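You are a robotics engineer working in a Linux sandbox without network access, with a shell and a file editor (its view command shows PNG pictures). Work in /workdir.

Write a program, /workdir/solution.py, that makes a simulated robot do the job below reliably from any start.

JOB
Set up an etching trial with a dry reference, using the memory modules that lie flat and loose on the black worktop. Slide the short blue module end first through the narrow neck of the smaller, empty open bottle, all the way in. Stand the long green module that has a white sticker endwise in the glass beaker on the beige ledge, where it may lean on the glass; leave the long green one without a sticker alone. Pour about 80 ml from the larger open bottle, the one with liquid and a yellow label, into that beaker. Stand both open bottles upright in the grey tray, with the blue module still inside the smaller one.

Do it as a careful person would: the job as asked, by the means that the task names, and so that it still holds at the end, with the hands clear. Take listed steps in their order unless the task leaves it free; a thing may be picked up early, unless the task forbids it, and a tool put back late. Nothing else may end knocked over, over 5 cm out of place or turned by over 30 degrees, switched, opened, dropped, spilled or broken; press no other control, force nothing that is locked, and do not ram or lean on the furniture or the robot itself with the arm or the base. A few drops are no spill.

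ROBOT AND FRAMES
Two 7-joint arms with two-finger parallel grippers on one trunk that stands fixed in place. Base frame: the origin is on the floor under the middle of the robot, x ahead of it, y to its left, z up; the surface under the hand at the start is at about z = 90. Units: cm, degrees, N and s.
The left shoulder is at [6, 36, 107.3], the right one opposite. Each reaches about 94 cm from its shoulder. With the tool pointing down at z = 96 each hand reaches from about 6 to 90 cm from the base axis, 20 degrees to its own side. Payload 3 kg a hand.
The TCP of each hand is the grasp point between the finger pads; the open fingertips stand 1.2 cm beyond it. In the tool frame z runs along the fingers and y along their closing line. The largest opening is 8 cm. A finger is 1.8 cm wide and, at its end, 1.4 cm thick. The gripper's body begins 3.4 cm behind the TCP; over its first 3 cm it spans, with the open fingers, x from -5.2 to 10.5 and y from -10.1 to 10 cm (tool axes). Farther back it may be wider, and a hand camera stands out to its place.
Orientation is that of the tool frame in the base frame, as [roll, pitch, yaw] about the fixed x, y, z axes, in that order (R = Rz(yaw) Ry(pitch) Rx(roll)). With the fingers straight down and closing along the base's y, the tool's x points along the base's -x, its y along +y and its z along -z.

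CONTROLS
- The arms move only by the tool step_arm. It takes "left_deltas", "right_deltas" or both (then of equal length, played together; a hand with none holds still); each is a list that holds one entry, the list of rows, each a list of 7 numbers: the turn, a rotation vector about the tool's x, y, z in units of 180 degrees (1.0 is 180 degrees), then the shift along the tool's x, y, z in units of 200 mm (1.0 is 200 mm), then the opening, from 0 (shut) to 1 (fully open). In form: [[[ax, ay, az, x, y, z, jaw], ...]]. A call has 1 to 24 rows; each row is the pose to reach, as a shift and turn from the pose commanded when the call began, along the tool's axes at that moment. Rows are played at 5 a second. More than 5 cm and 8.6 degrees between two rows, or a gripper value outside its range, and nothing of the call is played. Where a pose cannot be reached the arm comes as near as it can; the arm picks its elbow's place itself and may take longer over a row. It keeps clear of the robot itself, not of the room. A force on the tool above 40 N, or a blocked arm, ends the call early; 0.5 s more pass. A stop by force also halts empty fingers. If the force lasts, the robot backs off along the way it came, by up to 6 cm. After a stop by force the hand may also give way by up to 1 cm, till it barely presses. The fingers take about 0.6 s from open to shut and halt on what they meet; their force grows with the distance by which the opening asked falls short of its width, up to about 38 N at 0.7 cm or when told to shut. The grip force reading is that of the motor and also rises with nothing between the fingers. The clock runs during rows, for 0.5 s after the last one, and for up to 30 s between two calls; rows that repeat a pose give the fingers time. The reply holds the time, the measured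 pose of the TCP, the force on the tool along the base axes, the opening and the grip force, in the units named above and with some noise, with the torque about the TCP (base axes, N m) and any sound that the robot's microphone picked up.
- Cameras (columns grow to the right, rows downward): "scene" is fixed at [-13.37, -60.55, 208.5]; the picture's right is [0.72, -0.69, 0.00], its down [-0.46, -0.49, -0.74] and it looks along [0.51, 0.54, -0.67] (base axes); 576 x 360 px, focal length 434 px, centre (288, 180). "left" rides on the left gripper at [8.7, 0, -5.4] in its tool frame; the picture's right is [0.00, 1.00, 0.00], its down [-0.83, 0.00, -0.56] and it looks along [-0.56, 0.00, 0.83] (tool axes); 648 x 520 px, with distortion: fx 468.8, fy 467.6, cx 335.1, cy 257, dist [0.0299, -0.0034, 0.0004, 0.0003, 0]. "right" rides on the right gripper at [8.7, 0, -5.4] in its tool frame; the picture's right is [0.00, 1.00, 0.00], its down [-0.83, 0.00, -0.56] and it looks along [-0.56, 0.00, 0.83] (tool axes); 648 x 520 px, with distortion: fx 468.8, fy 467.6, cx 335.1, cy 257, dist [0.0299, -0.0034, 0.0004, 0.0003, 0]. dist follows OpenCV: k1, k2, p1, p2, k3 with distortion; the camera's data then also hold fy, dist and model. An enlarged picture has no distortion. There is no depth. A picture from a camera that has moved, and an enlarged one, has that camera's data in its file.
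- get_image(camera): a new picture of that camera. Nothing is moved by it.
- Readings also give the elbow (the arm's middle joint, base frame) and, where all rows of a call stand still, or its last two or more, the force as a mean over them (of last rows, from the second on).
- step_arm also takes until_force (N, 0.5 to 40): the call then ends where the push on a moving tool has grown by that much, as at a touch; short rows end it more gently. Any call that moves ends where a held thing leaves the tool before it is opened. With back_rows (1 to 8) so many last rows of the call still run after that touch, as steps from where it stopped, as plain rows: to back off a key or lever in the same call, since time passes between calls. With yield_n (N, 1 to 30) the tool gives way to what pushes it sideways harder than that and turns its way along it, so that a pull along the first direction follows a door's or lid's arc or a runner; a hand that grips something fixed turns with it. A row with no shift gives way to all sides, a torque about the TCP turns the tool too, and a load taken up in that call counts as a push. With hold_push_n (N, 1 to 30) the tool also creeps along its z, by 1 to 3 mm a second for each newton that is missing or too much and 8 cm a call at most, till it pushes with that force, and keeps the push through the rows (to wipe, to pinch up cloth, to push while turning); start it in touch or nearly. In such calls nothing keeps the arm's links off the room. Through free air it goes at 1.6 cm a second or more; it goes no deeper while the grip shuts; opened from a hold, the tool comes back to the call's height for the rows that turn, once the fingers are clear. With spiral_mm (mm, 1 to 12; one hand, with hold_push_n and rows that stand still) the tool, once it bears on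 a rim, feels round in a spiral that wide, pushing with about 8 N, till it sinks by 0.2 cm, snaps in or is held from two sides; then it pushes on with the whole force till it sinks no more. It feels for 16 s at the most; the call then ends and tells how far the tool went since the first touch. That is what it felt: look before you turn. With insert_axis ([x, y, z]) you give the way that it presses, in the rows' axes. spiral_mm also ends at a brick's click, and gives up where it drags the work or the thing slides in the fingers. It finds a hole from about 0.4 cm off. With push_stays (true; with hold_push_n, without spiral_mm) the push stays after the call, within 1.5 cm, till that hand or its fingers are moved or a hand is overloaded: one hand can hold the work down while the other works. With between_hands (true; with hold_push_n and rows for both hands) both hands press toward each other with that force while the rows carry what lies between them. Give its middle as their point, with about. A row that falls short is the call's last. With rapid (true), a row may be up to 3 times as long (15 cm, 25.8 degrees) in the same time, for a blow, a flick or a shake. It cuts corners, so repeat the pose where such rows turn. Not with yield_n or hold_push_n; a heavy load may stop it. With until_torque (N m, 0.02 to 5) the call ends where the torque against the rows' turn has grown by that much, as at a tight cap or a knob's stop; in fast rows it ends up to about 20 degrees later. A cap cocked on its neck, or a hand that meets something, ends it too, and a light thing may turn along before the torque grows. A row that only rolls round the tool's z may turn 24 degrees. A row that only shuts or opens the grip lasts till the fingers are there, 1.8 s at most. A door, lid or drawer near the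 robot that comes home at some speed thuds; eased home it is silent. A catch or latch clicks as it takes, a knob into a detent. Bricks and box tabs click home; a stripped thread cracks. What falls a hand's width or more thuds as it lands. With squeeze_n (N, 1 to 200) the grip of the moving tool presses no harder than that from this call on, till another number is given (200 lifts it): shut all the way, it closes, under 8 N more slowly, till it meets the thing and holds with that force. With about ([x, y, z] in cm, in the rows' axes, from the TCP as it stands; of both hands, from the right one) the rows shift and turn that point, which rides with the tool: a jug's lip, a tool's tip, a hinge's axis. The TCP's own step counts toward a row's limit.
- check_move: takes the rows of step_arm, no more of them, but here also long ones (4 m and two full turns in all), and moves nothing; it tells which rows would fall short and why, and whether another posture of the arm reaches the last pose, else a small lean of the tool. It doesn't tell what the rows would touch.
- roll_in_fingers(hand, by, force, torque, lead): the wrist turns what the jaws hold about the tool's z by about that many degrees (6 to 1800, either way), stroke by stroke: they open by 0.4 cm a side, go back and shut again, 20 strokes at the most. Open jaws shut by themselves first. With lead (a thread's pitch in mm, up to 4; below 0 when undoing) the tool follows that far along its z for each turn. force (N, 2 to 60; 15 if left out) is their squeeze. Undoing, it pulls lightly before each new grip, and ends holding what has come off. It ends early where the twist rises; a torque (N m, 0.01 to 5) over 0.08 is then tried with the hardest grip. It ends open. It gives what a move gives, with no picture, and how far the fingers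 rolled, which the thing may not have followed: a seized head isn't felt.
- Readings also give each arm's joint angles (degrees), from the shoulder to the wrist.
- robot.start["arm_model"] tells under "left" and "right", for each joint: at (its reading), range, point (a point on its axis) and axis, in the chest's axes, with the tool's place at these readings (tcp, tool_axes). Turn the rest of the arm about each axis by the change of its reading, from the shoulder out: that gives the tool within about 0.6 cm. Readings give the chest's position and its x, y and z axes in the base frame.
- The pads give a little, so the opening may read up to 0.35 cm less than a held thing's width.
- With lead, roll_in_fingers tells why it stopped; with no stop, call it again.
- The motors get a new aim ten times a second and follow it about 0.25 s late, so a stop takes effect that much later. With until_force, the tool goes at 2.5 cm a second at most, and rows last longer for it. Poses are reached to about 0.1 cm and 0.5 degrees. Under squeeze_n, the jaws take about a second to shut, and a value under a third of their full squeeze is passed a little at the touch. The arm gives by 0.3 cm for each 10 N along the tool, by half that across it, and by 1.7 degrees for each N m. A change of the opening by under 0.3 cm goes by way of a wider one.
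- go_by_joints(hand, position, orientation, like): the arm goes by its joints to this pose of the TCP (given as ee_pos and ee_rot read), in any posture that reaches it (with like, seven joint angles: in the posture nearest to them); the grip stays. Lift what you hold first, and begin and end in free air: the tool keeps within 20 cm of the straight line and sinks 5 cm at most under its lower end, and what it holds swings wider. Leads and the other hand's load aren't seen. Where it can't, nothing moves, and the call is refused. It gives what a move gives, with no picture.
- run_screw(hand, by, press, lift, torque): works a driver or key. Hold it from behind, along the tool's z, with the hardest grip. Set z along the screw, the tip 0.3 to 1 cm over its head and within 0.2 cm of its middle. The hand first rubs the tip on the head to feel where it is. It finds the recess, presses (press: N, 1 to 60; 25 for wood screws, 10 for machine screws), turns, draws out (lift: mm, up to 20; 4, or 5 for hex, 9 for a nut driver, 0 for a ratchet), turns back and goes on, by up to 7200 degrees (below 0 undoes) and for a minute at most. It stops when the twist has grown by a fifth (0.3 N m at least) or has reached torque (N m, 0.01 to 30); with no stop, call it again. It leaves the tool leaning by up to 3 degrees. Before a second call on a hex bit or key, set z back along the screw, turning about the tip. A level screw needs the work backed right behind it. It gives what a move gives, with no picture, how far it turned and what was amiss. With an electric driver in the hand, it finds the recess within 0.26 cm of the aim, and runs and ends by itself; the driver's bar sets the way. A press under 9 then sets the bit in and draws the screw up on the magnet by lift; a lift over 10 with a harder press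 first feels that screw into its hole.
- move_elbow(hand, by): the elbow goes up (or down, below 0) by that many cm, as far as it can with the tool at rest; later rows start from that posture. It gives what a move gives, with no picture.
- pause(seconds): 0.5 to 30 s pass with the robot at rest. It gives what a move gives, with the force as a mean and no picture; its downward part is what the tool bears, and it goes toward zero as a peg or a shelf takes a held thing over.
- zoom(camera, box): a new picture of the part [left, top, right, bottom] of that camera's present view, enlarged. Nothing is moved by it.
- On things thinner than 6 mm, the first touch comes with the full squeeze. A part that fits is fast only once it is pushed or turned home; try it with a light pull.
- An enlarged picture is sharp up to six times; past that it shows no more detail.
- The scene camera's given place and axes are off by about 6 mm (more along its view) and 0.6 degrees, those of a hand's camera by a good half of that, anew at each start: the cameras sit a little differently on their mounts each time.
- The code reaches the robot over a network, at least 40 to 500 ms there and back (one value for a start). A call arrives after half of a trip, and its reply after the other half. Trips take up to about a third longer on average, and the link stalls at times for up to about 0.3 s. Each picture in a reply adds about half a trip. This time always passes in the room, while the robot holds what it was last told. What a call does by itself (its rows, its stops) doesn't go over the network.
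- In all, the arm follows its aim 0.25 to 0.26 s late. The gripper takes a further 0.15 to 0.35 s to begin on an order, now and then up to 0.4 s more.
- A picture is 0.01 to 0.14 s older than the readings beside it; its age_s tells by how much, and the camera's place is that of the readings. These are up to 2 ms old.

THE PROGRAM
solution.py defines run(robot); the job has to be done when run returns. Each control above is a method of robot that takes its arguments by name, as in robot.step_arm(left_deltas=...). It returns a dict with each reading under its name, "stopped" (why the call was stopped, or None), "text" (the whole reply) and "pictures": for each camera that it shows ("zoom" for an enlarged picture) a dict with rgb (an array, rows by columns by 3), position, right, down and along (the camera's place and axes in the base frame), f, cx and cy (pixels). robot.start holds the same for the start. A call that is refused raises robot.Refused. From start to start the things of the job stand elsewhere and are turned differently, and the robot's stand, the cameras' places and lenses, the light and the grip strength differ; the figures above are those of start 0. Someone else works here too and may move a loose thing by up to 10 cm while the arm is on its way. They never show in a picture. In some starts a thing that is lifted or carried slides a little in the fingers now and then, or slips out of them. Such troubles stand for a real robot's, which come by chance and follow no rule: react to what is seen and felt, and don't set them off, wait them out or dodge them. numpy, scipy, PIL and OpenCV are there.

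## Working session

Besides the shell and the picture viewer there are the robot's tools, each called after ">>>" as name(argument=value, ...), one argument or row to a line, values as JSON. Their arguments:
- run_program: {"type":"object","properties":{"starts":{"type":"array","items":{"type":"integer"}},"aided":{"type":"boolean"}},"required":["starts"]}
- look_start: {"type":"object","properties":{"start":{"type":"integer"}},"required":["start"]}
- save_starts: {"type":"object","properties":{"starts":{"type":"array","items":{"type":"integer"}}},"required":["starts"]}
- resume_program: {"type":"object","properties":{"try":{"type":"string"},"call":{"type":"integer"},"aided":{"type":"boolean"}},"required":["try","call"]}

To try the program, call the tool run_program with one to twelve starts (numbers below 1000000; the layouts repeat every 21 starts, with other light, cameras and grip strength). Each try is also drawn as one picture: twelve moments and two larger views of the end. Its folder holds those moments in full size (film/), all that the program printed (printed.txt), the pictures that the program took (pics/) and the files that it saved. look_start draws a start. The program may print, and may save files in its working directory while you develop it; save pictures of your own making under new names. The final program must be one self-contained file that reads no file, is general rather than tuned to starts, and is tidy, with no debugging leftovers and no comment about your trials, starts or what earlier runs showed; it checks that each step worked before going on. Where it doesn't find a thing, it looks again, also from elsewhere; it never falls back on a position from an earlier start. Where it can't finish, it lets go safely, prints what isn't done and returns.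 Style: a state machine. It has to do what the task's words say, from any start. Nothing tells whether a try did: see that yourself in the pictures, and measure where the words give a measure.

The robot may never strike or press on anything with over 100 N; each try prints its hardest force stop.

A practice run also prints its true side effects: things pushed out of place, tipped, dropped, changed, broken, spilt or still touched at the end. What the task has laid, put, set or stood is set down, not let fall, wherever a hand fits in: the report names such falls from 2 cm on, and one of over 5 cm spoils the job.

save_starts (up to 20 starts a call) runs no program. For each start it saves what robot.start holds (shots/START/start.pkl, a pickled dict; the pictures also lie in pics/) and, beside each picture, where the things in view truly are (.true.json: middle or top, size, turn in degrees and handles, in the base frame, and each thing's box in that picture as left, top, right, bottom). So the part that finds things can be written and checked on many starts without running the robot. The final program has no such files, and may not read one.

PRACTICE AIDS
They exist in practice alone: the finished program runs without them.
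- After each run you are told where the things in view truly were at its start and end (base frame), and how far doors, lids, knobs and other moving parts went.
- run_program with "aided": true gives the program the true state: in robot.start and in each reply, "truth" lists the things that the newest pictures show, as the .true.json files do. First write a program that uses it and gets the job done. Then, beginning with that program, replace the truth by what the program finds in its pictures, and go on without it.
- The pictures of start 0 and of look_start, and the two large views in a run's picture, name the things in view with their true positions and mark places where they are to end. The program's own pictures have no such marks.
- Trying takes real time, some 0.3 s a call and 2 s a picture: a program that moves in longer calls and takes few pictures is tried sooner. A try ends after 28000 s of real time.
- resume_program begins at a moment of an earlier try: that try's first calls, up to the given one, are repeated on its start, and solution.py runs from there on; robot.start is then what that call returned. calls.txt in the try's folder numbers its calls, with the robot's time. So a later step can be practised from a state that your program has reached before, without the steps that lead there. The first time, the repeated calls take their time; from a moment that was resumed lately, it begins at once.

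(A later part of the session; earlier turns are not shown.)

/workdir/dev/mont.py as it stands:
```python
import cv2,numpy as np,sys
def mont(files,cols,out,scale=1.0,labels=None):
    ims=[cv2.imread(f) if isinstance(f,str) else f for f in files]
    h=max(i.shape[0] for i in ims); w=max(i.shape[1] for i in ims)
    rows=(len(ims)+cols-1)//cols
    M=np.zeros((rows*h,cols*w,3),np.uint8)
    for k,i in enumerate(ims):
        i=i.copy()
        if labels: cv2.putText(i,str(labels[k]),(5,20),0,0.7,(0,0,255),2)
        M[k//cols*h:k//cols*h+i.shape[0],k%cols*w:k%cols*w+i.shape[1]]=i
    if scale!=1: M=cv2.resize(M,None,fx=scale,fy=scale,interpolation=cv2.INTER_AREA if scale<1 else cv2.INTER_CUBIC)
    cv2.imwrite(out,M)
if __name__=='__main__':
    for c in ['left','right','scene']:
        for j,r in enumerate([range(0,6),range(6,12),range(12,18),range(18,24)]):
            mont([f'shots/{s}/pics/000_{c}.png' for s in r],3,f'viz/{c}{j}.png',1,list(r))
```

View /workdir/viz/a.png

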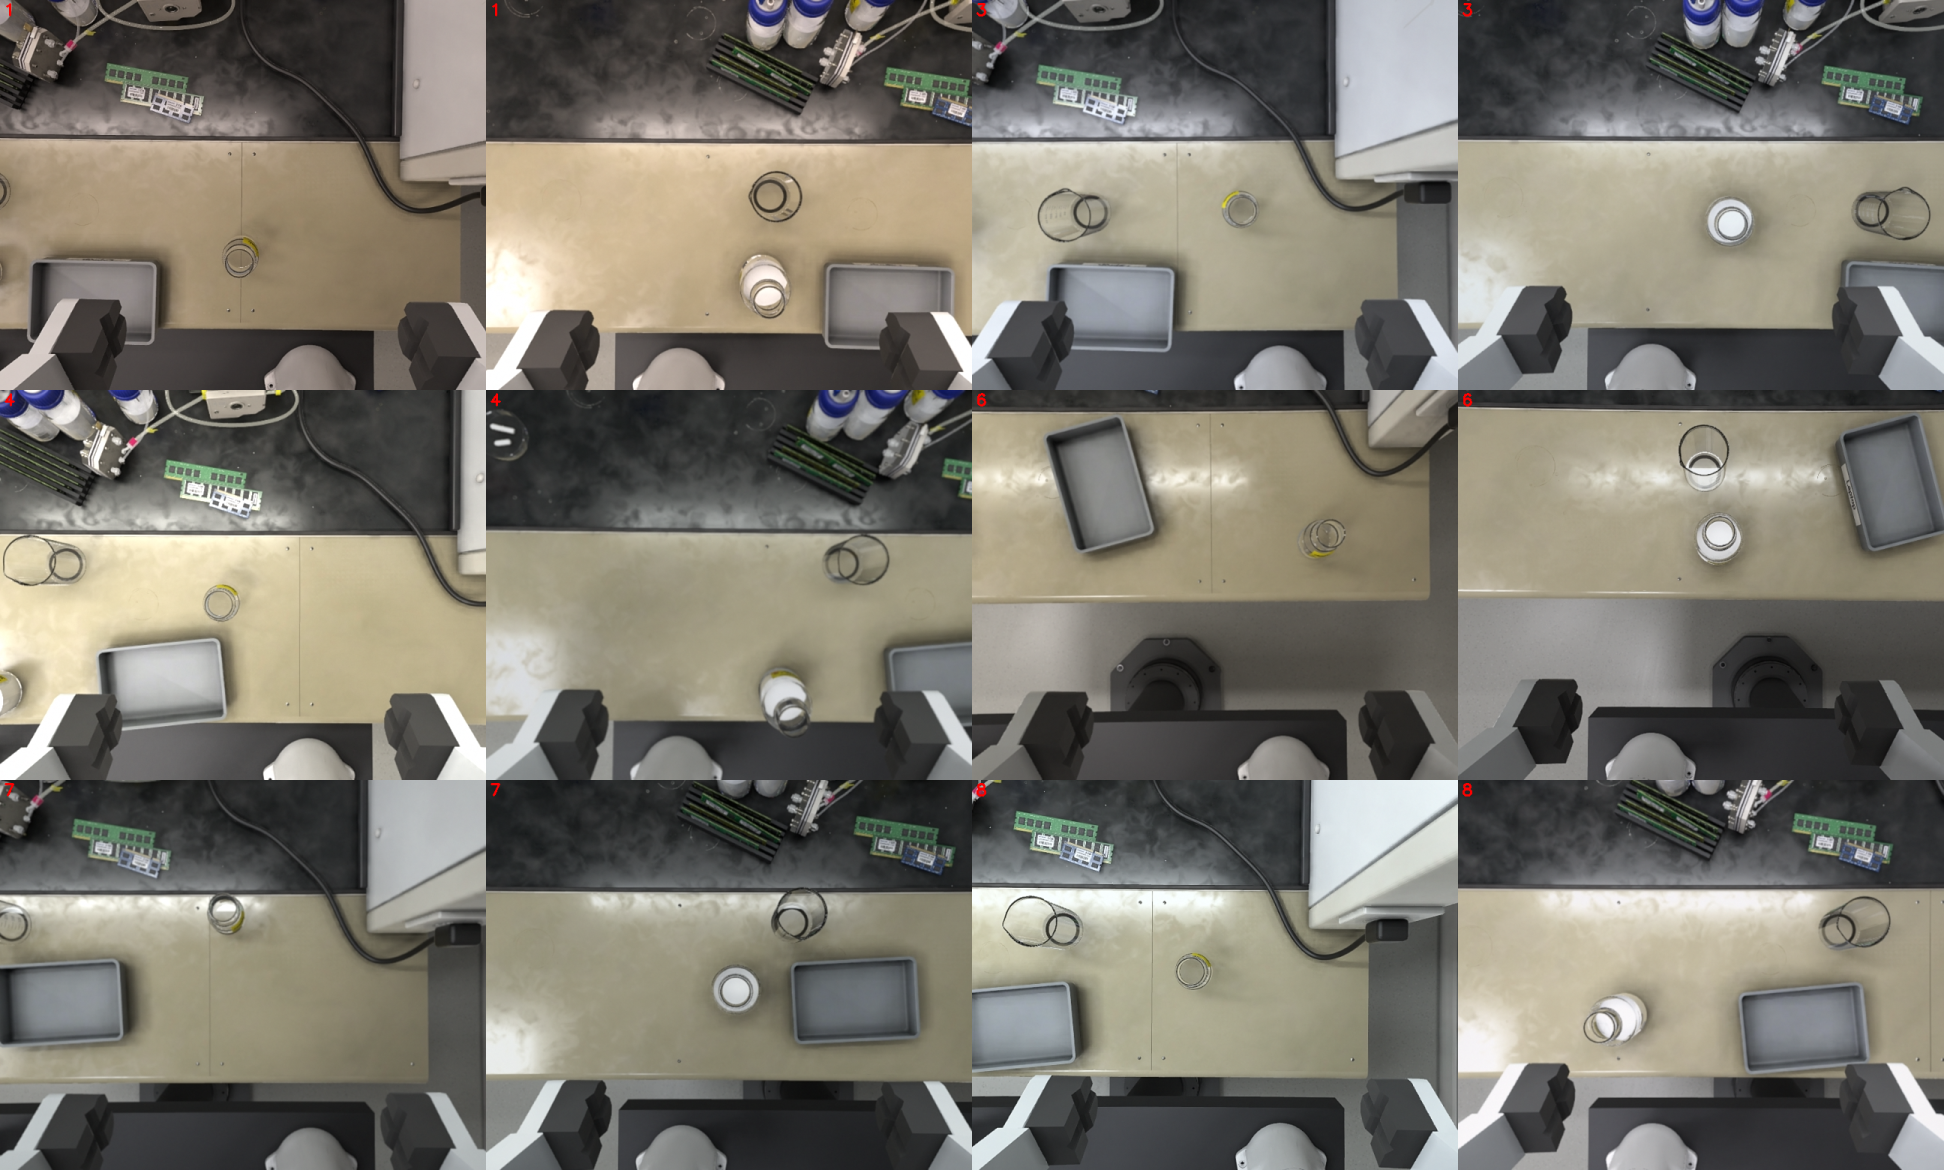

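View /workdir/viz/b.png

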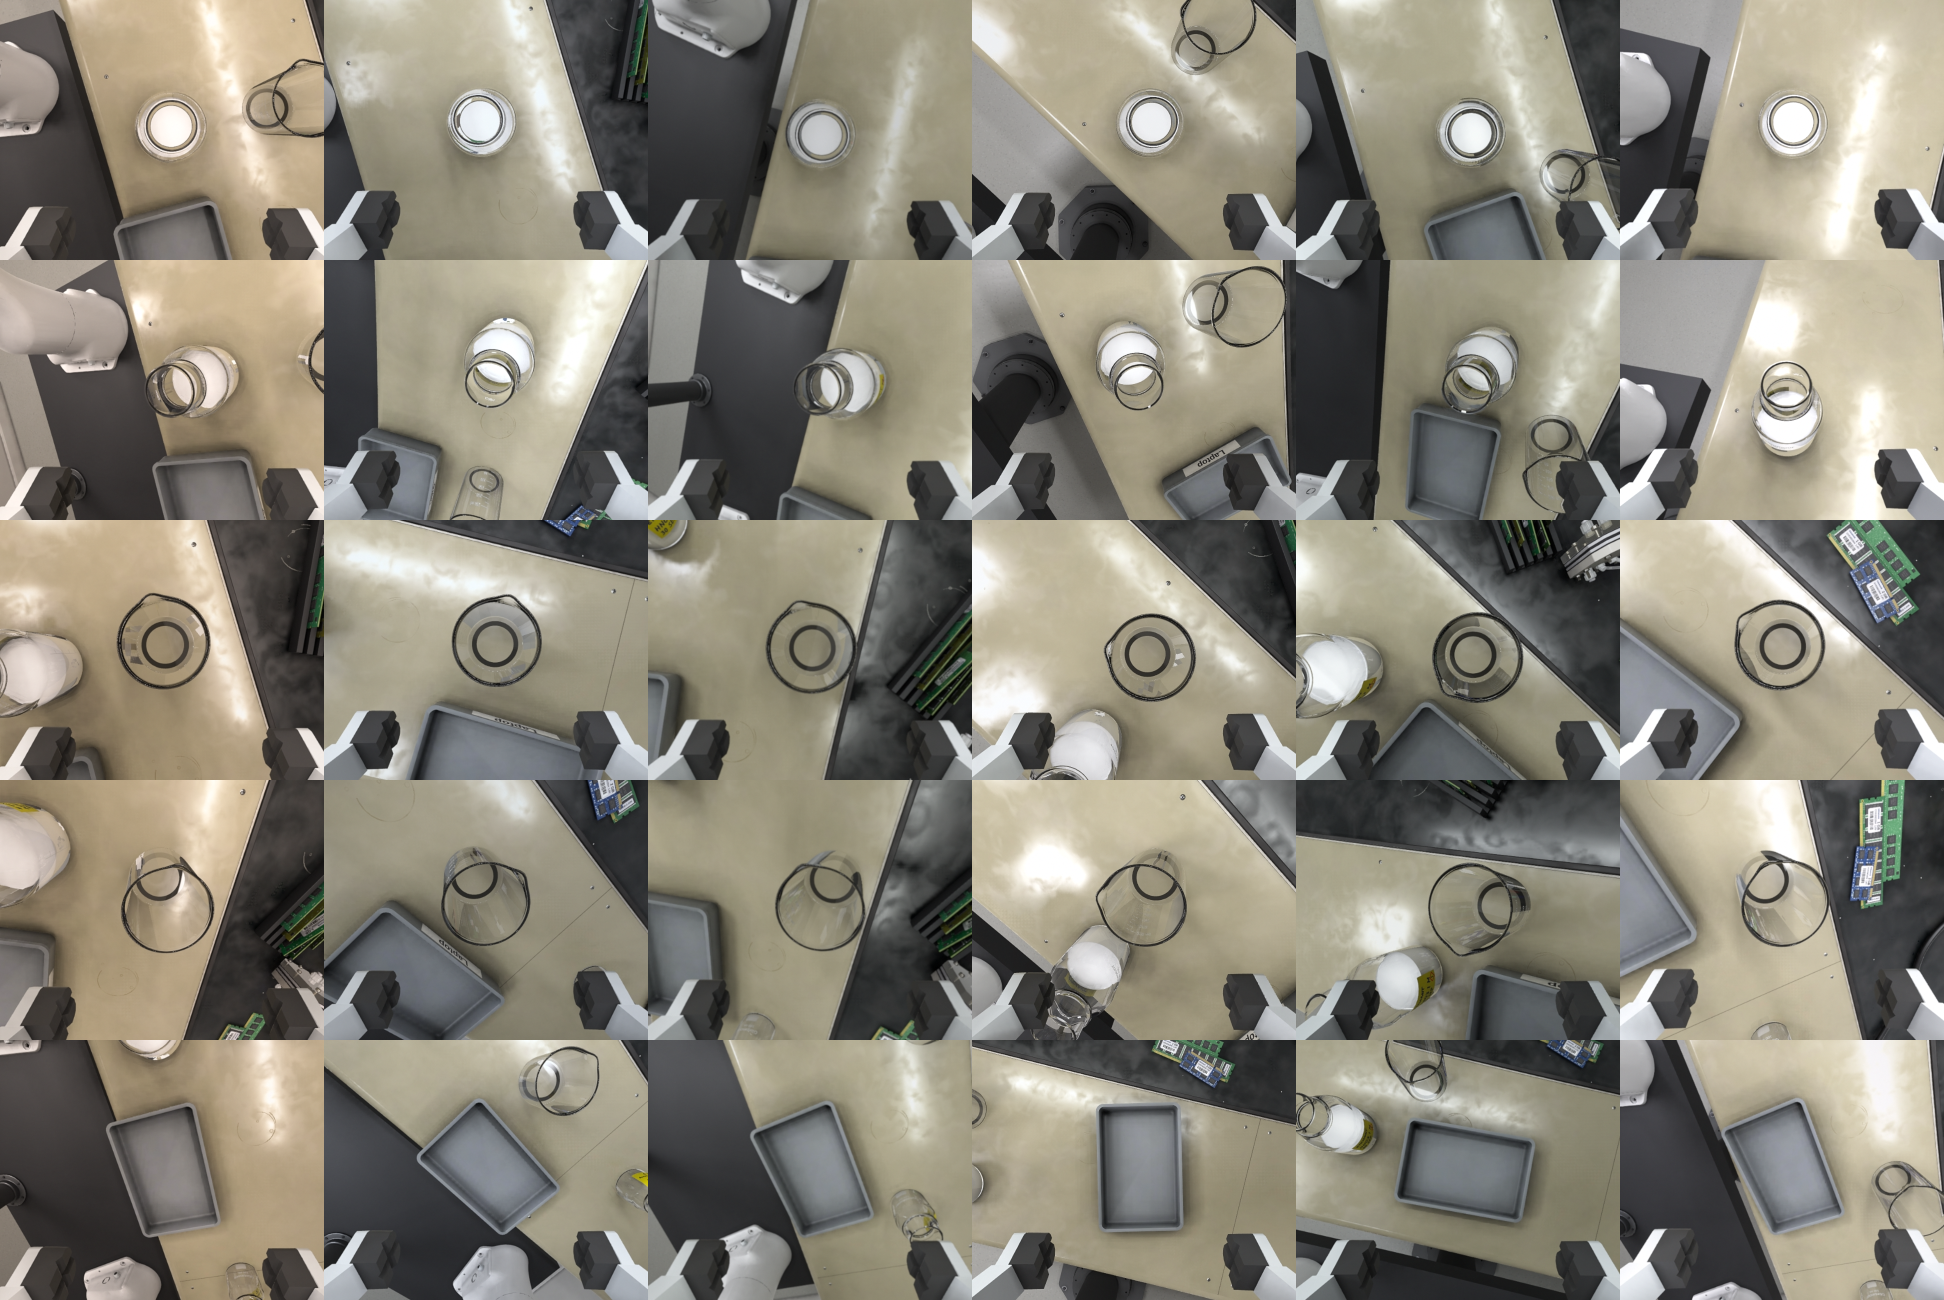

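```bash
cd /workdir; python -c "
import sys,cv2; sys.path.insert(0,'dev')
from mont import mont
ims=[]
for s,h in ((1,'L'),(4,'R'),(6,'L'),(8,'R')):
    im=cv2.imread(f'runs/011_start{s}/sv_{h}.png'); ims+= [cv2.resize(im[370:520,0:200],None,fx=2.4,fy=2.4,interpolation=cv2.INTER_CUBIC),cv2.resize(im[370:520,448:648],None,fx=2.4,fy=2.4,interpolation=cv2.INTER_CUBIC)]
im=cv2.imread('runs/007_start0/pre.png'); ims+= [cv2.resize(im[370:520,50:250],None,fx=2.4,fy=2.4,interpolation=cv2.INTER_CUBIC),cv2.resize(im[370:520,400:600],None,fx=2.4,fy=2.4,interpolation=cv2.INTER_CUBIC)]
im=cv2.imread('runs/011_start4/up.png'); ims+= [cv2.resize(im[370:520,100:300],None,fx=2.4,fy=2.4,interpolation=cv2.INTER_CUBIC),cv2.resize(im[370:520,350:550],None,fx=2.4,fy=2.4,interpolation=cv2.INTER_CUBIC)]
mont(ims,4,'viz/a.png')"
```

```text
(no output)
```

View /workdir/viz/a.png

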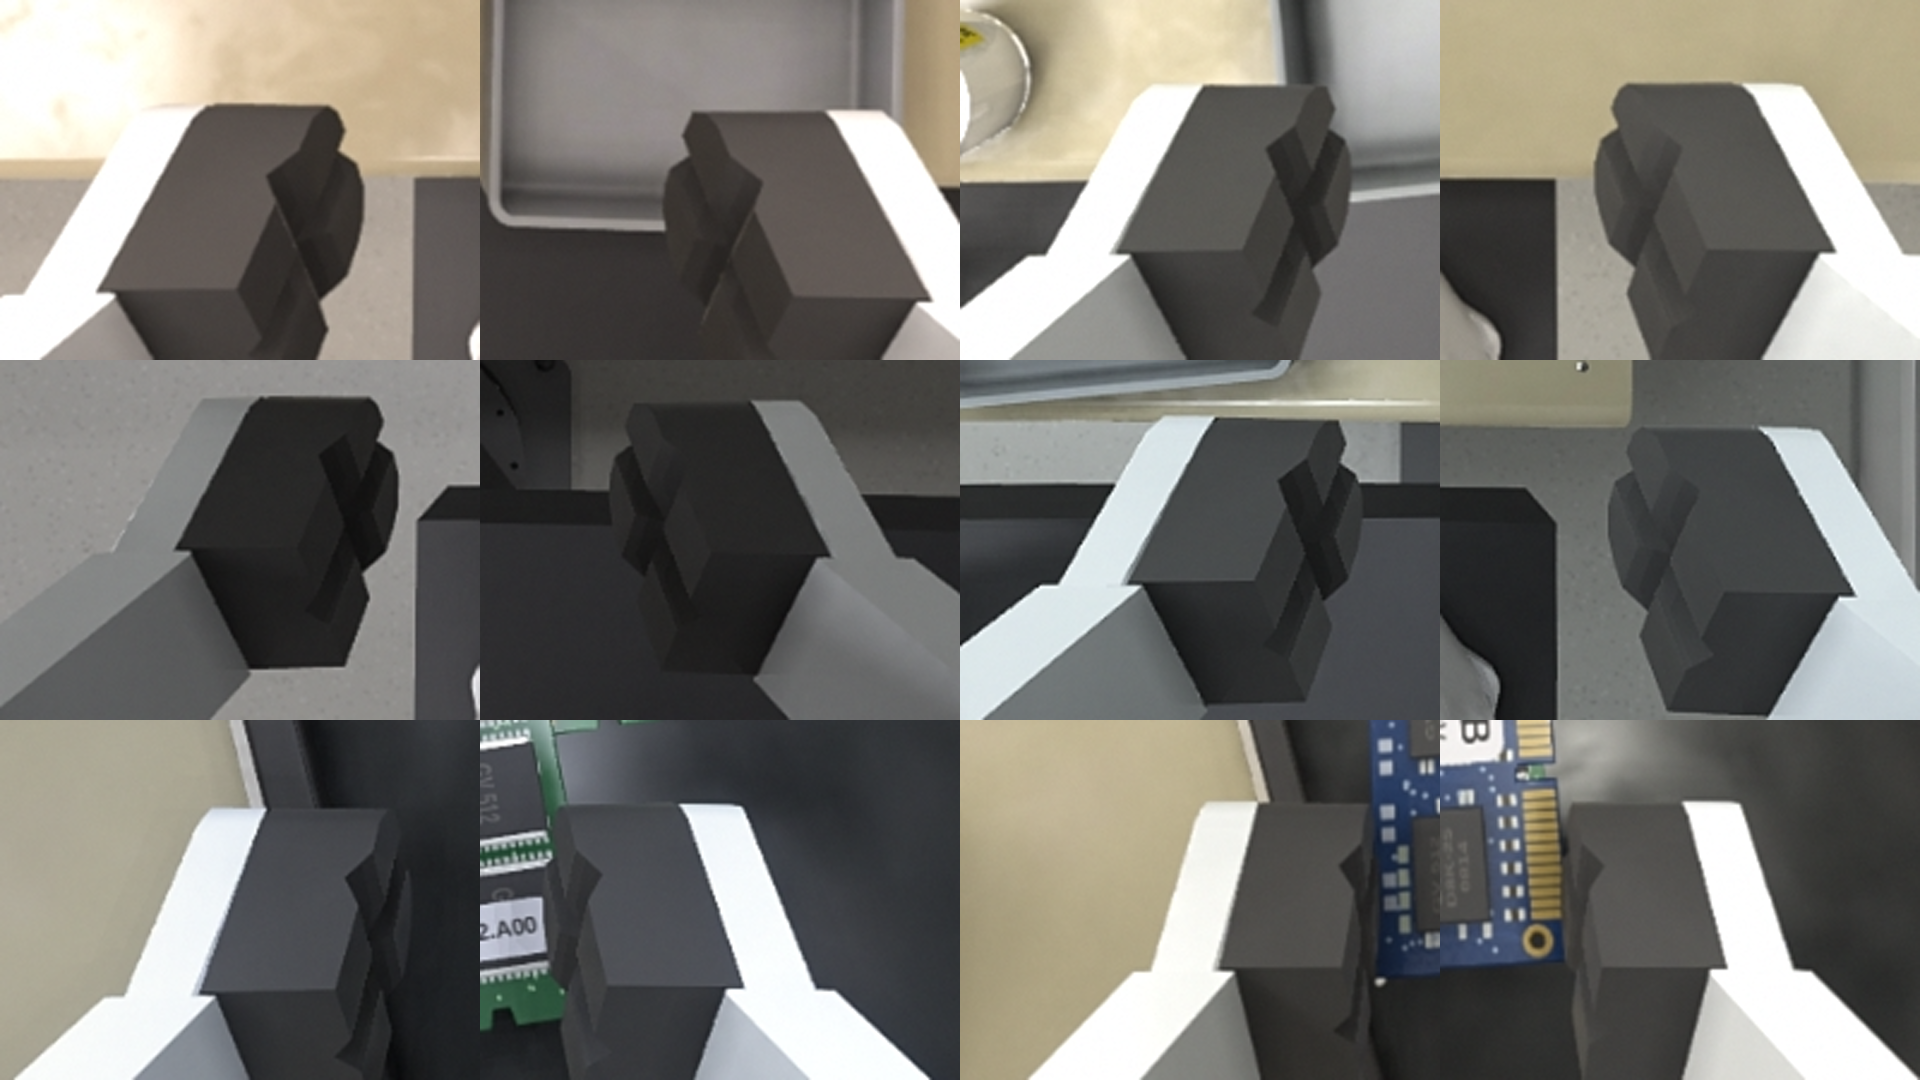

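```bash
cd /workdir; ls; ls src dev runs; cat src/a_core.py
```

```text
dev
pics
runs
shots
solution.py
src
start0
viz
dev:
base.py
e1.py
e2.py
e3.py
fake.py
k1.py
k2.py
k3.py
kin.py
kin2.py
level.py
mont.py
ortho.py
t1.py
tab.py
x1.py
x2.py
x3.py
x4.py
x5.py
x6.py
x_common.py

runs:
002_start1
004_start0
005_start0
006_start0
007_start0
008_start0
009_start0
010_start0
011_start1
011_start10
011_start11
011_start12
011_start2
011_start3
011_start4
011_start5
011_start6
011_start7
011_start8
011_start9
012_start6

src:
a_core.py
b_arm.py
"""Set up an etching trial: two memory modules, a measured pour, two bottles into the tray.

Units are cm and degrees. Poses are 4 x 4 matrices in the robot's base frame.
"""
from collections import Counter, namedtuple

import cv2
import numpy as np
from scipy import ndimage, optimize
from scipy.spatial.transform import Rotation

UP = np.array([0.0, 0.0, 1.0])
TABLE = 90.0
FULL_OPENING = 8.0
FINGER_TIP, FINGER_HALF_WIDTH = 1.2, 0.9

# Glassware: outline as (height, outer radius), and the radius of the opening.
Glass = namedtuple("Glass", "outline bore height radius")
GLASS = {
    "sample": Glass([(0, 2.8), (4.7, 2.8), (6.1, 2.05), (6.6, 2.35), (7.1, 2.03), (9.35, 2.03)], 1.62, 9.35, 2.8),
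    "etchant": Glass([(0, 3.6), (8.1, 3.6), (10.5, 2.05), (11, 2.35), (11.5, 2.03), (13.7, 2.03)], 1.62, 13.7, 3.6),
    "beaker": Glass([(0, 3.4), (9.1, 3.4), (9.5, 3.55)], 3.29, 9.5, 3.6),
}
GLASS_FLOOR = 0.4
TRAY_LENGTH, TRAY_WIDTH, TRAY_HEIGHT = 19.0, 12.4, 3.2
MODULE_SIZE = {"blue": (6.76, 3.0), "green": (13.33, 3.15)}


class Trouble(Exception):
    """A step did not work; the state machine decides how to go on."""


# ---------------------------------------------------------------- geometry

def unit(v):
    return np.asarray(v, float) / np.linalg.norm(v)


def heading(degrees):
    return np.array([np.cos(np.radians(degrees)), np.sin(np.radians(degrees)), 0.0])


def bearing(v):
    return np.degrees(np.arctan2(v[1], v[0]))


def wrap(degrees):
    return (degrees + 180) % 360 - 180


def pose(rotation=np.eye(3), position=(0, 0, 0)):
    T = np.eye(4)
    T[:3, :3], T[:3, 3] = rotation, position
    return T


def spin(axis, degrees):
    return Rotation.from_rotvec(unit(axis) * np.radians(degrees)).as_matrix()


def axes(z, x_hint):
    y = unit(np.cross(z, x_hint))
    return np.column_stack([np.cross(y, unit(z)), y, unit(z)])


def shifted(T, by):
    return pose(T[:3, :3], T[:3, 3] + by)


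def apply(T, points):
    return np.asarray(points, float) @ T[:3, :3].T + T[:3, 3]


def rotation_between(A, B):
    return Rotation.from_matrix(B[:3, :3] @ A[:3, :3].T).as_rotvec()


def gap(A, B):
    """Distance and angle between two poses."""
    return np.linalg.norm(B[:3, 3] - A[:3, 3]), np.degrees(np.linalg.norm(rotation_between(A, B)))


def blend(A, B, share):
    turned = Rotation.from_rotvec(rotation_between(A, B) * share).as_matrix()
    return pose(turned @ A[:3, :3], A[:3, 3] + share * (B[:3, 3] - A[:3, 3]))


def densify(poses, step, turn):
    """The path through the poses in steps of at most that length and angle."""
    path = [poses[0]]
    for A, B in zip(poses, poses[1:]):
        count = int(np.ceil(max(np.divide(gap(A, B), (step, turn)).max(), 1e-6)))
        path += [blend(A, B, k / count) for k in range(1, count + 1)]
    return path


def axis_turns(axis, radians):
    """Rotation matrices about a coordinate axis, one for each angle."""
    i, j = (axis + 1) % 3, (axis + 2) % 3
    R = np.zeros(np.shape(radians) + (3, 3))
    R[..., axis, axis] = 1
    R[..., i, i] = R[..., j, j] = np.cos(radians)
    R[..., j, i] = np.sin(radians)
    R[..., i, j] = -R[..., j, i]
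    return R
```

```bash
cd /workdir; cat src/b_arm.py
```

```text
# ---------------------------------------------------------------- arm model

JOINT_AXES = (2, 1, 2, 1, 2, 1, 2)
JOINT_OFFSETS = np.array([[0, 0, 0], [0, 0, 0], [0, 0, 0], [8.25, 0, 31.6], [-8.25, 0, 38.4],
                          [0, 0, 0], [-8.8, 0, 20.7]])
# Balls (x, y, z, radius) that enclose the right arm's links, in the frame of the joint before each.
LINK_BALLS = [
    [(0, -6, 0, 7), (0, 0, -10, 7), (0, 0, -20, 7)],
    [(0, 6, 0, 7), (0, 2, 7, 7), (0, 0, 16, 7)],
    [(0, 0, 23, 7), (5, 2, 29, 7), (8.25, 5, 31.6, 6.5)],
    [(0, -5, 0, 6.5), (-4, -1, 4, 7), (-8.25, 0, 9, 7)],
    [(0, 0, -22, 6.5), (0, 4, -17, 6), (0, 7.5, -12, 4.8), (0, 9, -6.5, 4.8), (0, 8, 0, 6), (0, 3.5, 0, 6)],
    [(0, 0, 0, 6), (-4.5, 0, -1, 5.8), (-8.8, 0, -3.5, 5.8), (-8.8, 0, 1.5, 5.4)],
]
HAND_BALLS = np.array(
    [(0, y, z, 2.3) for y in np.linspace(-8.2, 8.2, 8) for z in (-5.3, -8.4)]
    + [(0, y, -12, 2.6) for y in (-7.5, 7.5)]
    + [(0, 0, -14.5, 4.8), (-3.8, 0, -5.6, 2), (-3.8, 0, -7, 2), (5.5, 0, -8, 1.7), (9.25, 0, -6.4, 2.1)])
TOOL_LINK = 6


class Chain:
    """Kinematics of one arm; the left one is the mirror image of the right one."""

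    def __init__(self, start, side):
        model = start["arm_model"][side]
        self.limits = np.array(model["range"], float)
        self.shoulder = np.add(start["chest position"], model["point"][0])
        mirror = np.sign(model["axis"][0][2])
        self.signs = np.array([mirror, 1] * 3 + [mirror])
        self.ball_links = [link for link, balls in enumerate(LINK_BALLS) for _ in balls]
        self.link_balls = np.vstack(LINK_BALLS) * (1, mirror, 1, 1)

    def frames(self, postures):
        angles = np.radians(np.atleast_2d(postures) * self.signs)
        R, P = np.zeros((len(angles), 7, 3, 3)), np.zeros((len(angles), 7, 3))
        rotation, position = np.eye(3), self.shoulder
        for j, axis in enumerate(JOINT_AXES):
            position = position + rotation @ JOINT_OFFSETS[j]
            rotation = rotation @ axis_turns(axis, angles[:, j])
            R[:, j], P[:, j] = rotation, position
        return R, P

    def tool(self, posture):
        R, P = self.frames(posture)
        return pose(R[0, TOOL_LINK], P[0, TOOL_LINK])

    def balls(self, postures, tool_balls):
        """Centres of the balls in each posture, and their radii."""
        R, P = self.frames(postures)
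        links = self.ball_links + [TOOL_LINK] * len(tool_balls)
        local = np.vstack([self.link_balls, tool_balls])
        return np.einsum("nkab,kb->nka", R[:, links], local[:, :3]) + P[:, links], local[:, 3]

    def slack(self, postures):
        """Degrees left to the nearest joint limit or to a stretched elbow."""
        to_limit = np.minimum(postures - self.limits[:, 0], self.limits[:, 1] - postures).min(-1)
        return np.minimum(to_limit, postures[..., 3] - 32)

    def postures(self, T):
        """Postures that reach a tool pose: closed form, for a sweep of the last joint."""
        upper, fore, wrist = JOINT_OFFSETS[[3, 4, 6]]
        a, b = np.linalg.norm(upper), np.linalg.norm(fore)
        q7 = np.radians(np.arange(*self.limits[6], 3.0)) * self.signs[6]
        R6 = T[:3, :3] @ axis_turns(2, -q7)
        reach = T[:3, 3] - R6 @ wrist - self.shoulder
        found = []
        with np.errstate(invalid="ignore"):
            q4 = np.arccos(upper @ fore / (a * b)) + np.arccos(((reach ** 2).sum(1) - a * a - b * b) / (2 * a * b))
            in4, in6 = axis_turns(1, -q4) @ upper + fore, np.einsum("nab,na->nb", R6, reach)
            for flip in (1, -1):
                q6 = np.arctan2(-in6[:, 0], in6[:, 2]) + flip * np.arccos(in4[:, 2] / np.hypot(in6[:, 0], in6[:, 2]))
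                in5 = np.einsum("nab,nb->na", axis_turns(1, q6), in6)
                q5 = np.arctan2(0, in4[:, 0]) - np.arctan2(in5[:, 1], in5[:, 0])
                M = R6 @ axis_turns(1, -q6) @ axis_turns(2, -q5) @ axis_turns(1, -q4)
                for s in (1, -1):
                    found.append(np.column_stack([np.arctan2(s * M[:, 1, 2], s * M[:, 0, 2]), s * np.arccos(M[:, 2, 2]),
                                                  np.arctan2(s * M[:, 2, 1], -s * M[:, 2, 0]), q4, q5, q6, q7]))
            middle = self.limits.mean(1)
            postures = wrap(np.degrees(np.vstack(found)) * self.signs - middle) + middle
            return postures[self.slack(postures) > 8]

    def track(self, posture, poses):
        """The postures that step_arm passes on its way through the poses; None if it would stall."""
        passed = [np.array(posture, float)]
        for goal in densify([self.tool(posture)] + list(poses), 2.0, 5.0)[1:]:
            q = passed[-1]
            for _ in range(2):
                R, P = self.frames(q)
                joints = R[0, range(7), :, JOINT_AXES] * self.signs[:, None]
                jacobian = np.hstack([np.cross(joints, P[0, TOOL_LINK] - P[0]), joints]).T
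                error = np.r_[goal[:3, 3] - P[0, TOOL_LINK], rotation_between(R[0, TOOL_LINK], goal)]
                q = q + np.degrees(jacobian.T @ np.linalg.solve(jacobian @ jacobian.T + 1e-6 * np.eye(6), error))
            if np.abs(q - passed[-1]).max() > 20 or self.slack(q) < min(4, self.slack(passed[0]) - 1):
                return None
            passed.append(q)
        return np.array(passed)


# ---------------------------------------------------------------- room model

LEDGE_DEPTH = 31.5
FAR = 200.0
# The hood and its fixed equipment as (x from, x to, y from, y to, z from, z to), measured from
# the corner where the ledge's far edge meets the hood's right wall.
HOOD = np.array([
    (-LEDGE_DEPTH, FAR, -10, FAR, -FAR, TABLE - 0.8),    # ledge and worktop
    (-6.5, FAR, -FAR, 0, 0, FAR),                        # right wall
    (-12, 0, -12, 2, 0, 110),                            # plug and cord
    (-6, FAR, -FAR, FAR, 164, FAR),                      # sash
    (19, FAR, 27, FAR, 0, 148),                          # pump, stand and flasks
    (16, 25, 28, 47, 94.5, 101),                         # the pump's hose
    (8.5, 25, 49.5, 62, 0, 99),                          # flow cell
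    (4.5, 25, 59.5, 78, 0, 96.5),                        # board rack
    (15, 25, 48, 74, 0, 111),                            # capped bottles
])
MAST = np.array([(-40, -10, -12, 12, 0, 175)])


def box_distance(points, low, high):
    outside = np.maximum(low - points, points - high)
    return np.linalg.norm(np.maximum(outside, 0), axis=-1) + np.minimum(outside.max(-1), 0)


class Room:
    """Where things are, and how near a set of balls comes to them."""

    def __init__(self):
        self.corner = None      # of the ledge's far edge and the right wall
        self.glass = {}         # name: middle of the foot
        self.tray = None        # pose on the ledge, x along its length
        self.modules = {}       # name: pose of the upper face of a module that lies flat
        self.standing = None    # pose of the green module in the beaker

    def clearance(self, centres, radii, ignore=()):
        boxes = np.vstack([HOOD + np.repeat([*self.corner, 0], 2), MAST])
        distance = box_distance(centres[..., None, :], boxes[:, ::2], boxes[:, 1::2]).min(-1)
        for name, foot in self.glass.items():
            if name not in ignore:
                offset, glass = centres - foot, GLASS[name]
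                profile = np.stack([np.hypot(offset[..., 0], offset[..., 1]), offset[..., 2]], -1)
                distance = np.minimum(distance, box_distance(profile, -FAR, (glass.radius, glass.height)))
        solids = {"tray": (self.tray, (TRAY_LENGTH / 2, TRAY_WIDTH / 2, TRAY_HEIGHT)),
                  "green": (self.standing, (*np.divide(MODULE_SIZE["green"], 2), 0.3))}
        for name, (frame, half) in solids.items():
            if frame is not None and name not in ignore:
                local = apply(np.linalg.inv(frame), centres)
                distance = np.minimum(distance, box_distance(local, -np.array(half), half))
        return (distance - radii).min(-1)


# ---------------------------------------------------------------- moving an arm

SAFE_GAP = 0.8       # least clearance on a path that the tool follows exactly
ROOMY_GAP = 3.5      # clearance that is sought everywhere, and kept on the way between places
Option = namedtuple("Option", "cost poses note", defaults=(None,))


class Arm:
    """One arm: its readings, what it holds, planning and moving."""

    def __init__(self, robot, side, room):
        self.robot, self.side, self.room = robot, side, room
        self.chain = Chain(robot.start, side)
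        self.other = None
        self.asked_opening = FULL_OPENING
        self.held = None                  # name of the thing in the fingers
        self.grip = None                  # its pose in the tool frame
        self.load = np.zeros((0, 4))      # balls round it, in its own frame
        self.random = np.random.default_rng(0)
        self.read(robot.start)
        self.home = self.posture

    def read(self, reply):
        self.T = pose(Rotation.from_euler("xyz", reply[f"{self.side}_ee_rot"], degrees=True).as_matrix(),
                      reply[f"{self.side}_ee_pos"])
        self.posture = np.array(reply[f"{self.side}_joint angles"])
        self.opening = reply[f"{self.side}_opening"]

    def call(self, control, **arguments):
        try:
            reply = getattr(self.robot, control)(**arguments)
        except self.robot.Refused as refusal:
            raise Trouble(f"{control} was refused: {refusal}") from refusal
        self.read(reply)
        self.other.read(reply)
        return reply

    def tool_balls(self, opening=None):
        half = (self.opening if opening is None else opening) / 2
        fingers = [(0, side * (half + out), z, radius) for side in (1, -1)
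                   for out, z, radius in ((0.7, 0.1, 1.2), (2.0, -2.2, 1.4))]
        load = np.c_[apply(self.grip, self.load[:, :3]), self.load[:, 3]] if self.held else self.load[:0]
        return np.vstack([HAND_BALLS, fingers, load])

    def clearance(self, postures, balls, ignore=()):
        centres, radii = self.chain.balls(postures, balls)
        theirs, their_radii = self.other.chain.balls(self.other.posture, self.other.tool_balls())
        squares = (centres ** 2).sum(-1)[..., None] + (theirs[0] ** 2).sum(-1) - 2 * centres @ theirs[0].T
        to_other = (np.sqrt(np.abs(squares)) - radii[:, None] - their_radii).min((1, 2)) - 2
        tool = slice(len(self.chain.ball_links), None)
        to_own = (np.linalg.norm(centres[:, tool, None] - centres[:, None, :7], axis=-1)
                  - radii[tool, None] - radii[:7]).min((1, 2)) - 1
        return np.minimum(self.room.clearance(centres, radii, ignore), np.minimum(to_other, to_own))

    def discomfort(self, postures, balls, ignore):
        """For each posture a cost of being near things or joint limits; infinite when too near."""
        clearance = self.clearance(postures, balls, ignore)
        cost = np.maximum(ROOMY_GAP - clearance, 0) + np.maximum(30 - self.chain.slack(postures), 0) ** 2 / 200
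        return np.where(clearance < SAFE_GAP, np.inf, cost)

    def path_cost(self, posture, poses, balls, ignore):
        passed = self.chain.track(posture, poses)
        return (np.inf if passed is None else self.discomfort(passed, balls, ignore).max()), passed

    def plans(self, options, balls, ignore=()):
        """Yield (option, posture at its first pose, posture at its last), the best first."""
        ranked = []
        for option in options:
            tool = np.array([apply(T, balls[:, :3]) for T in option.poses])
            if self.room.clearance(tool, balls[:, 3], ignore).min() < SAFE_GAP:
                continue
            postures = self.chain.postures(option.poses[-1])
            if not len(postures):
                continue
            travel = np.abs(postures - self.posture).max(1) + np.abs(postures - self.home)[:, :3].max(1)
            costs = option.cost + self.discomfort(postures, balls, ignore) + travel / 120
            for _ in range(3):
                best = costs.argmin()
                if np.isfinite(costs[best]):
                    ranked.append((costs[best], option, postures[best]))
                    costs[np.abs(postures - postures[best]).max(1) < 30] = np.inf
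        for _, option, last in sorted(ranked, key=lambda entry: entry[0]):
            cost, passed = self.path_cost(last, option.poses[::-1], balls, ignore)
            if np.isfinite(cost):
                yield option, passed[-1], last

    def route(self, goal):
        """Postures that lead to the goal in straight, clear joint moves (two growing trees)."""
        balls = self.tool_balls()
        ends = np.array([self.posture, goal])
        at_ends = self.clearance(ends, balls)
        if at_ends[1] < SAFE_GAP:
            return None

        def clear(a, b):
            way = np.linspace(a, b, int(np.abs(b - a).max() / 2) + 2)
            near_ends = (at_ends - 0.3 + np.abs(way[:, None] - ends).max(2) / 8).min(1)
            return (self.clearance(way, balls) >= np.minimum(ROOMY_GAP, near_ends)).all()

        trees = [[ends[0]]], [[ends[1]]]
        way = list(ends) if clear(*ends) else None
        for attempt in range(600):
            if way:
                break
            own, opposite = trees[attempt % 2], trees[1 - attempt % 2]
            aim = self.random.normal(ends[attempt % 2] * 0.5 + self.home * 0.5, 45)
            branch = min(own, key=lambda b: np.linalg.norm(b[-1] - aim))
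            node = branch[-1] + (aim - branch[-1]) * min(1, 40 / np.abs(aim - branch[-1]).max())
            if self.chain.slack(node) > 8 and clear(branch[-1], node):
                own.append(branch + [node])
                rest = min(opposite, key=lambda b: np.linalg.norm(b[-1] - node))
                if clear(node, rest[-1]):
                    way = (own[-1] + rest[::-1])[::-1 if attempt % 2 else 1]
        if not way:
            return None
        short = [0]
        while short[-1] < len(way) - 1:
            short.append(next(k for k in range(len(way) - 1, short[-1], -1)
                              if k == short[-1] + 1 or clear(way[short[-1]], way[k])))
        return [way[k] for k in short[1:]]

    def travel(self, route):
        """Play a route, in pieces whose tool paths are nearly straight."""
        route = list(route)
        while route:
            tips = self.chain.frames(np.linspace(self.posture, route[0], 9))[1][:, TOOL_LINK]
            stray = np.linalg.norm(tips - np.linspace(tips[0], tips[-1], 9), axis=1).max()
            if stray > 12 or tips[:, 2].min() < min(tips[0, 2], tips[-1, 2]) - 3:
                route.insert(0, (self.posture + route[0]) / 2)
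                continue
            goal = route.pop(0)
            T = self.chain.tool(goal)
            reply = self.call("go_by_joints", hand=self.side, position=T[:3, 3].tolist(), like=goal.tolist(),
                              orientation=Rotation.from_matrix(T[:3, :3]).as_euler("xyz", degrees=True).tolist())
            self.check(reply)
            if np.abs(self.posture - goal).max() > 25:
                raise Trouble("the arm took another posture than planned")

    def go(self, options, balls=None, ignore=(), accept=None):
        """Travel to the first pose of the best option that can be carried out; None if there is none."""
        for option, first, last in self.plans(options, self.tool_balls() if balls is None else balls, ignore):
            route = self.route(first) if accept is None or accept(option, last) else None
            if route:
                self.travel(route)
                return option
        return None

    def check(self, reply):
        if reply["stopped"]:
            raise Trouble(f"the {self.side} arm stopped: {reply['stopped']}")

    def play(self, poses, **extras):
        """One step_arm call with a row for each pose."""
        rows = []
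        for T in poses:
            step = np.linalg.inv(self.T) @ T
            turn = Rotation.from_matrix(step[:3, :3]).as_rotvec() / np.pi
            rows.append([*turn.tolist(), *(step[:3, 3] / 20).tolist(), self.asked_opening / FULL_OPENING])
        return self.call("step_arm", **{f"{self.side}_deltas": [rows]}, **extras)

    def follow(self, poses, speed=12.0, turn_rate=24.0, **extras):
        """Move the tool through the poses, easing in and out. The speeds are means, a second."""
        fine = 8
        path = densify([self.T] + list(poses), speed / 5 / fine, turn_rate / 5 / fine)
        for part in np.array_split(np.arange(1, len(path)), int(np.ceil(len(path) / (24 * fine)))):
            count = min(24, int(np.ceil(len(part) / fine)) + 1)
            share = (1 - np.cos(np.pi * np.arange(1, count + 1) / count)) / 2
            self.check(self.play([path[part[0] - 1 + round(s * len(part))] for s in share], **extras))

    def settle(self, T, within=0.04):
        """Work off what is left of the error to a pose."""
        for _ in range(4):
            distance, angle = gap(self.T, T)
            if distance < within and angle < 0.3:
                return
            self.follow([T])

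    def feel(self, way, force, step=0.1):
        """Move along a vector until the push has grown by the force. Tells whether it has."""
        path = densify([self.T, shifted(self.T, way)], step, 1)[1:]
        return any(self.play(path[k:k + 24], until_force=force)["stopped"] for k in range(0, len(path), 24))

    def set_opening(self, opening, **extras):
        self.asked_opening = opening
        return self.play([self.T] * 3, **extras)
```

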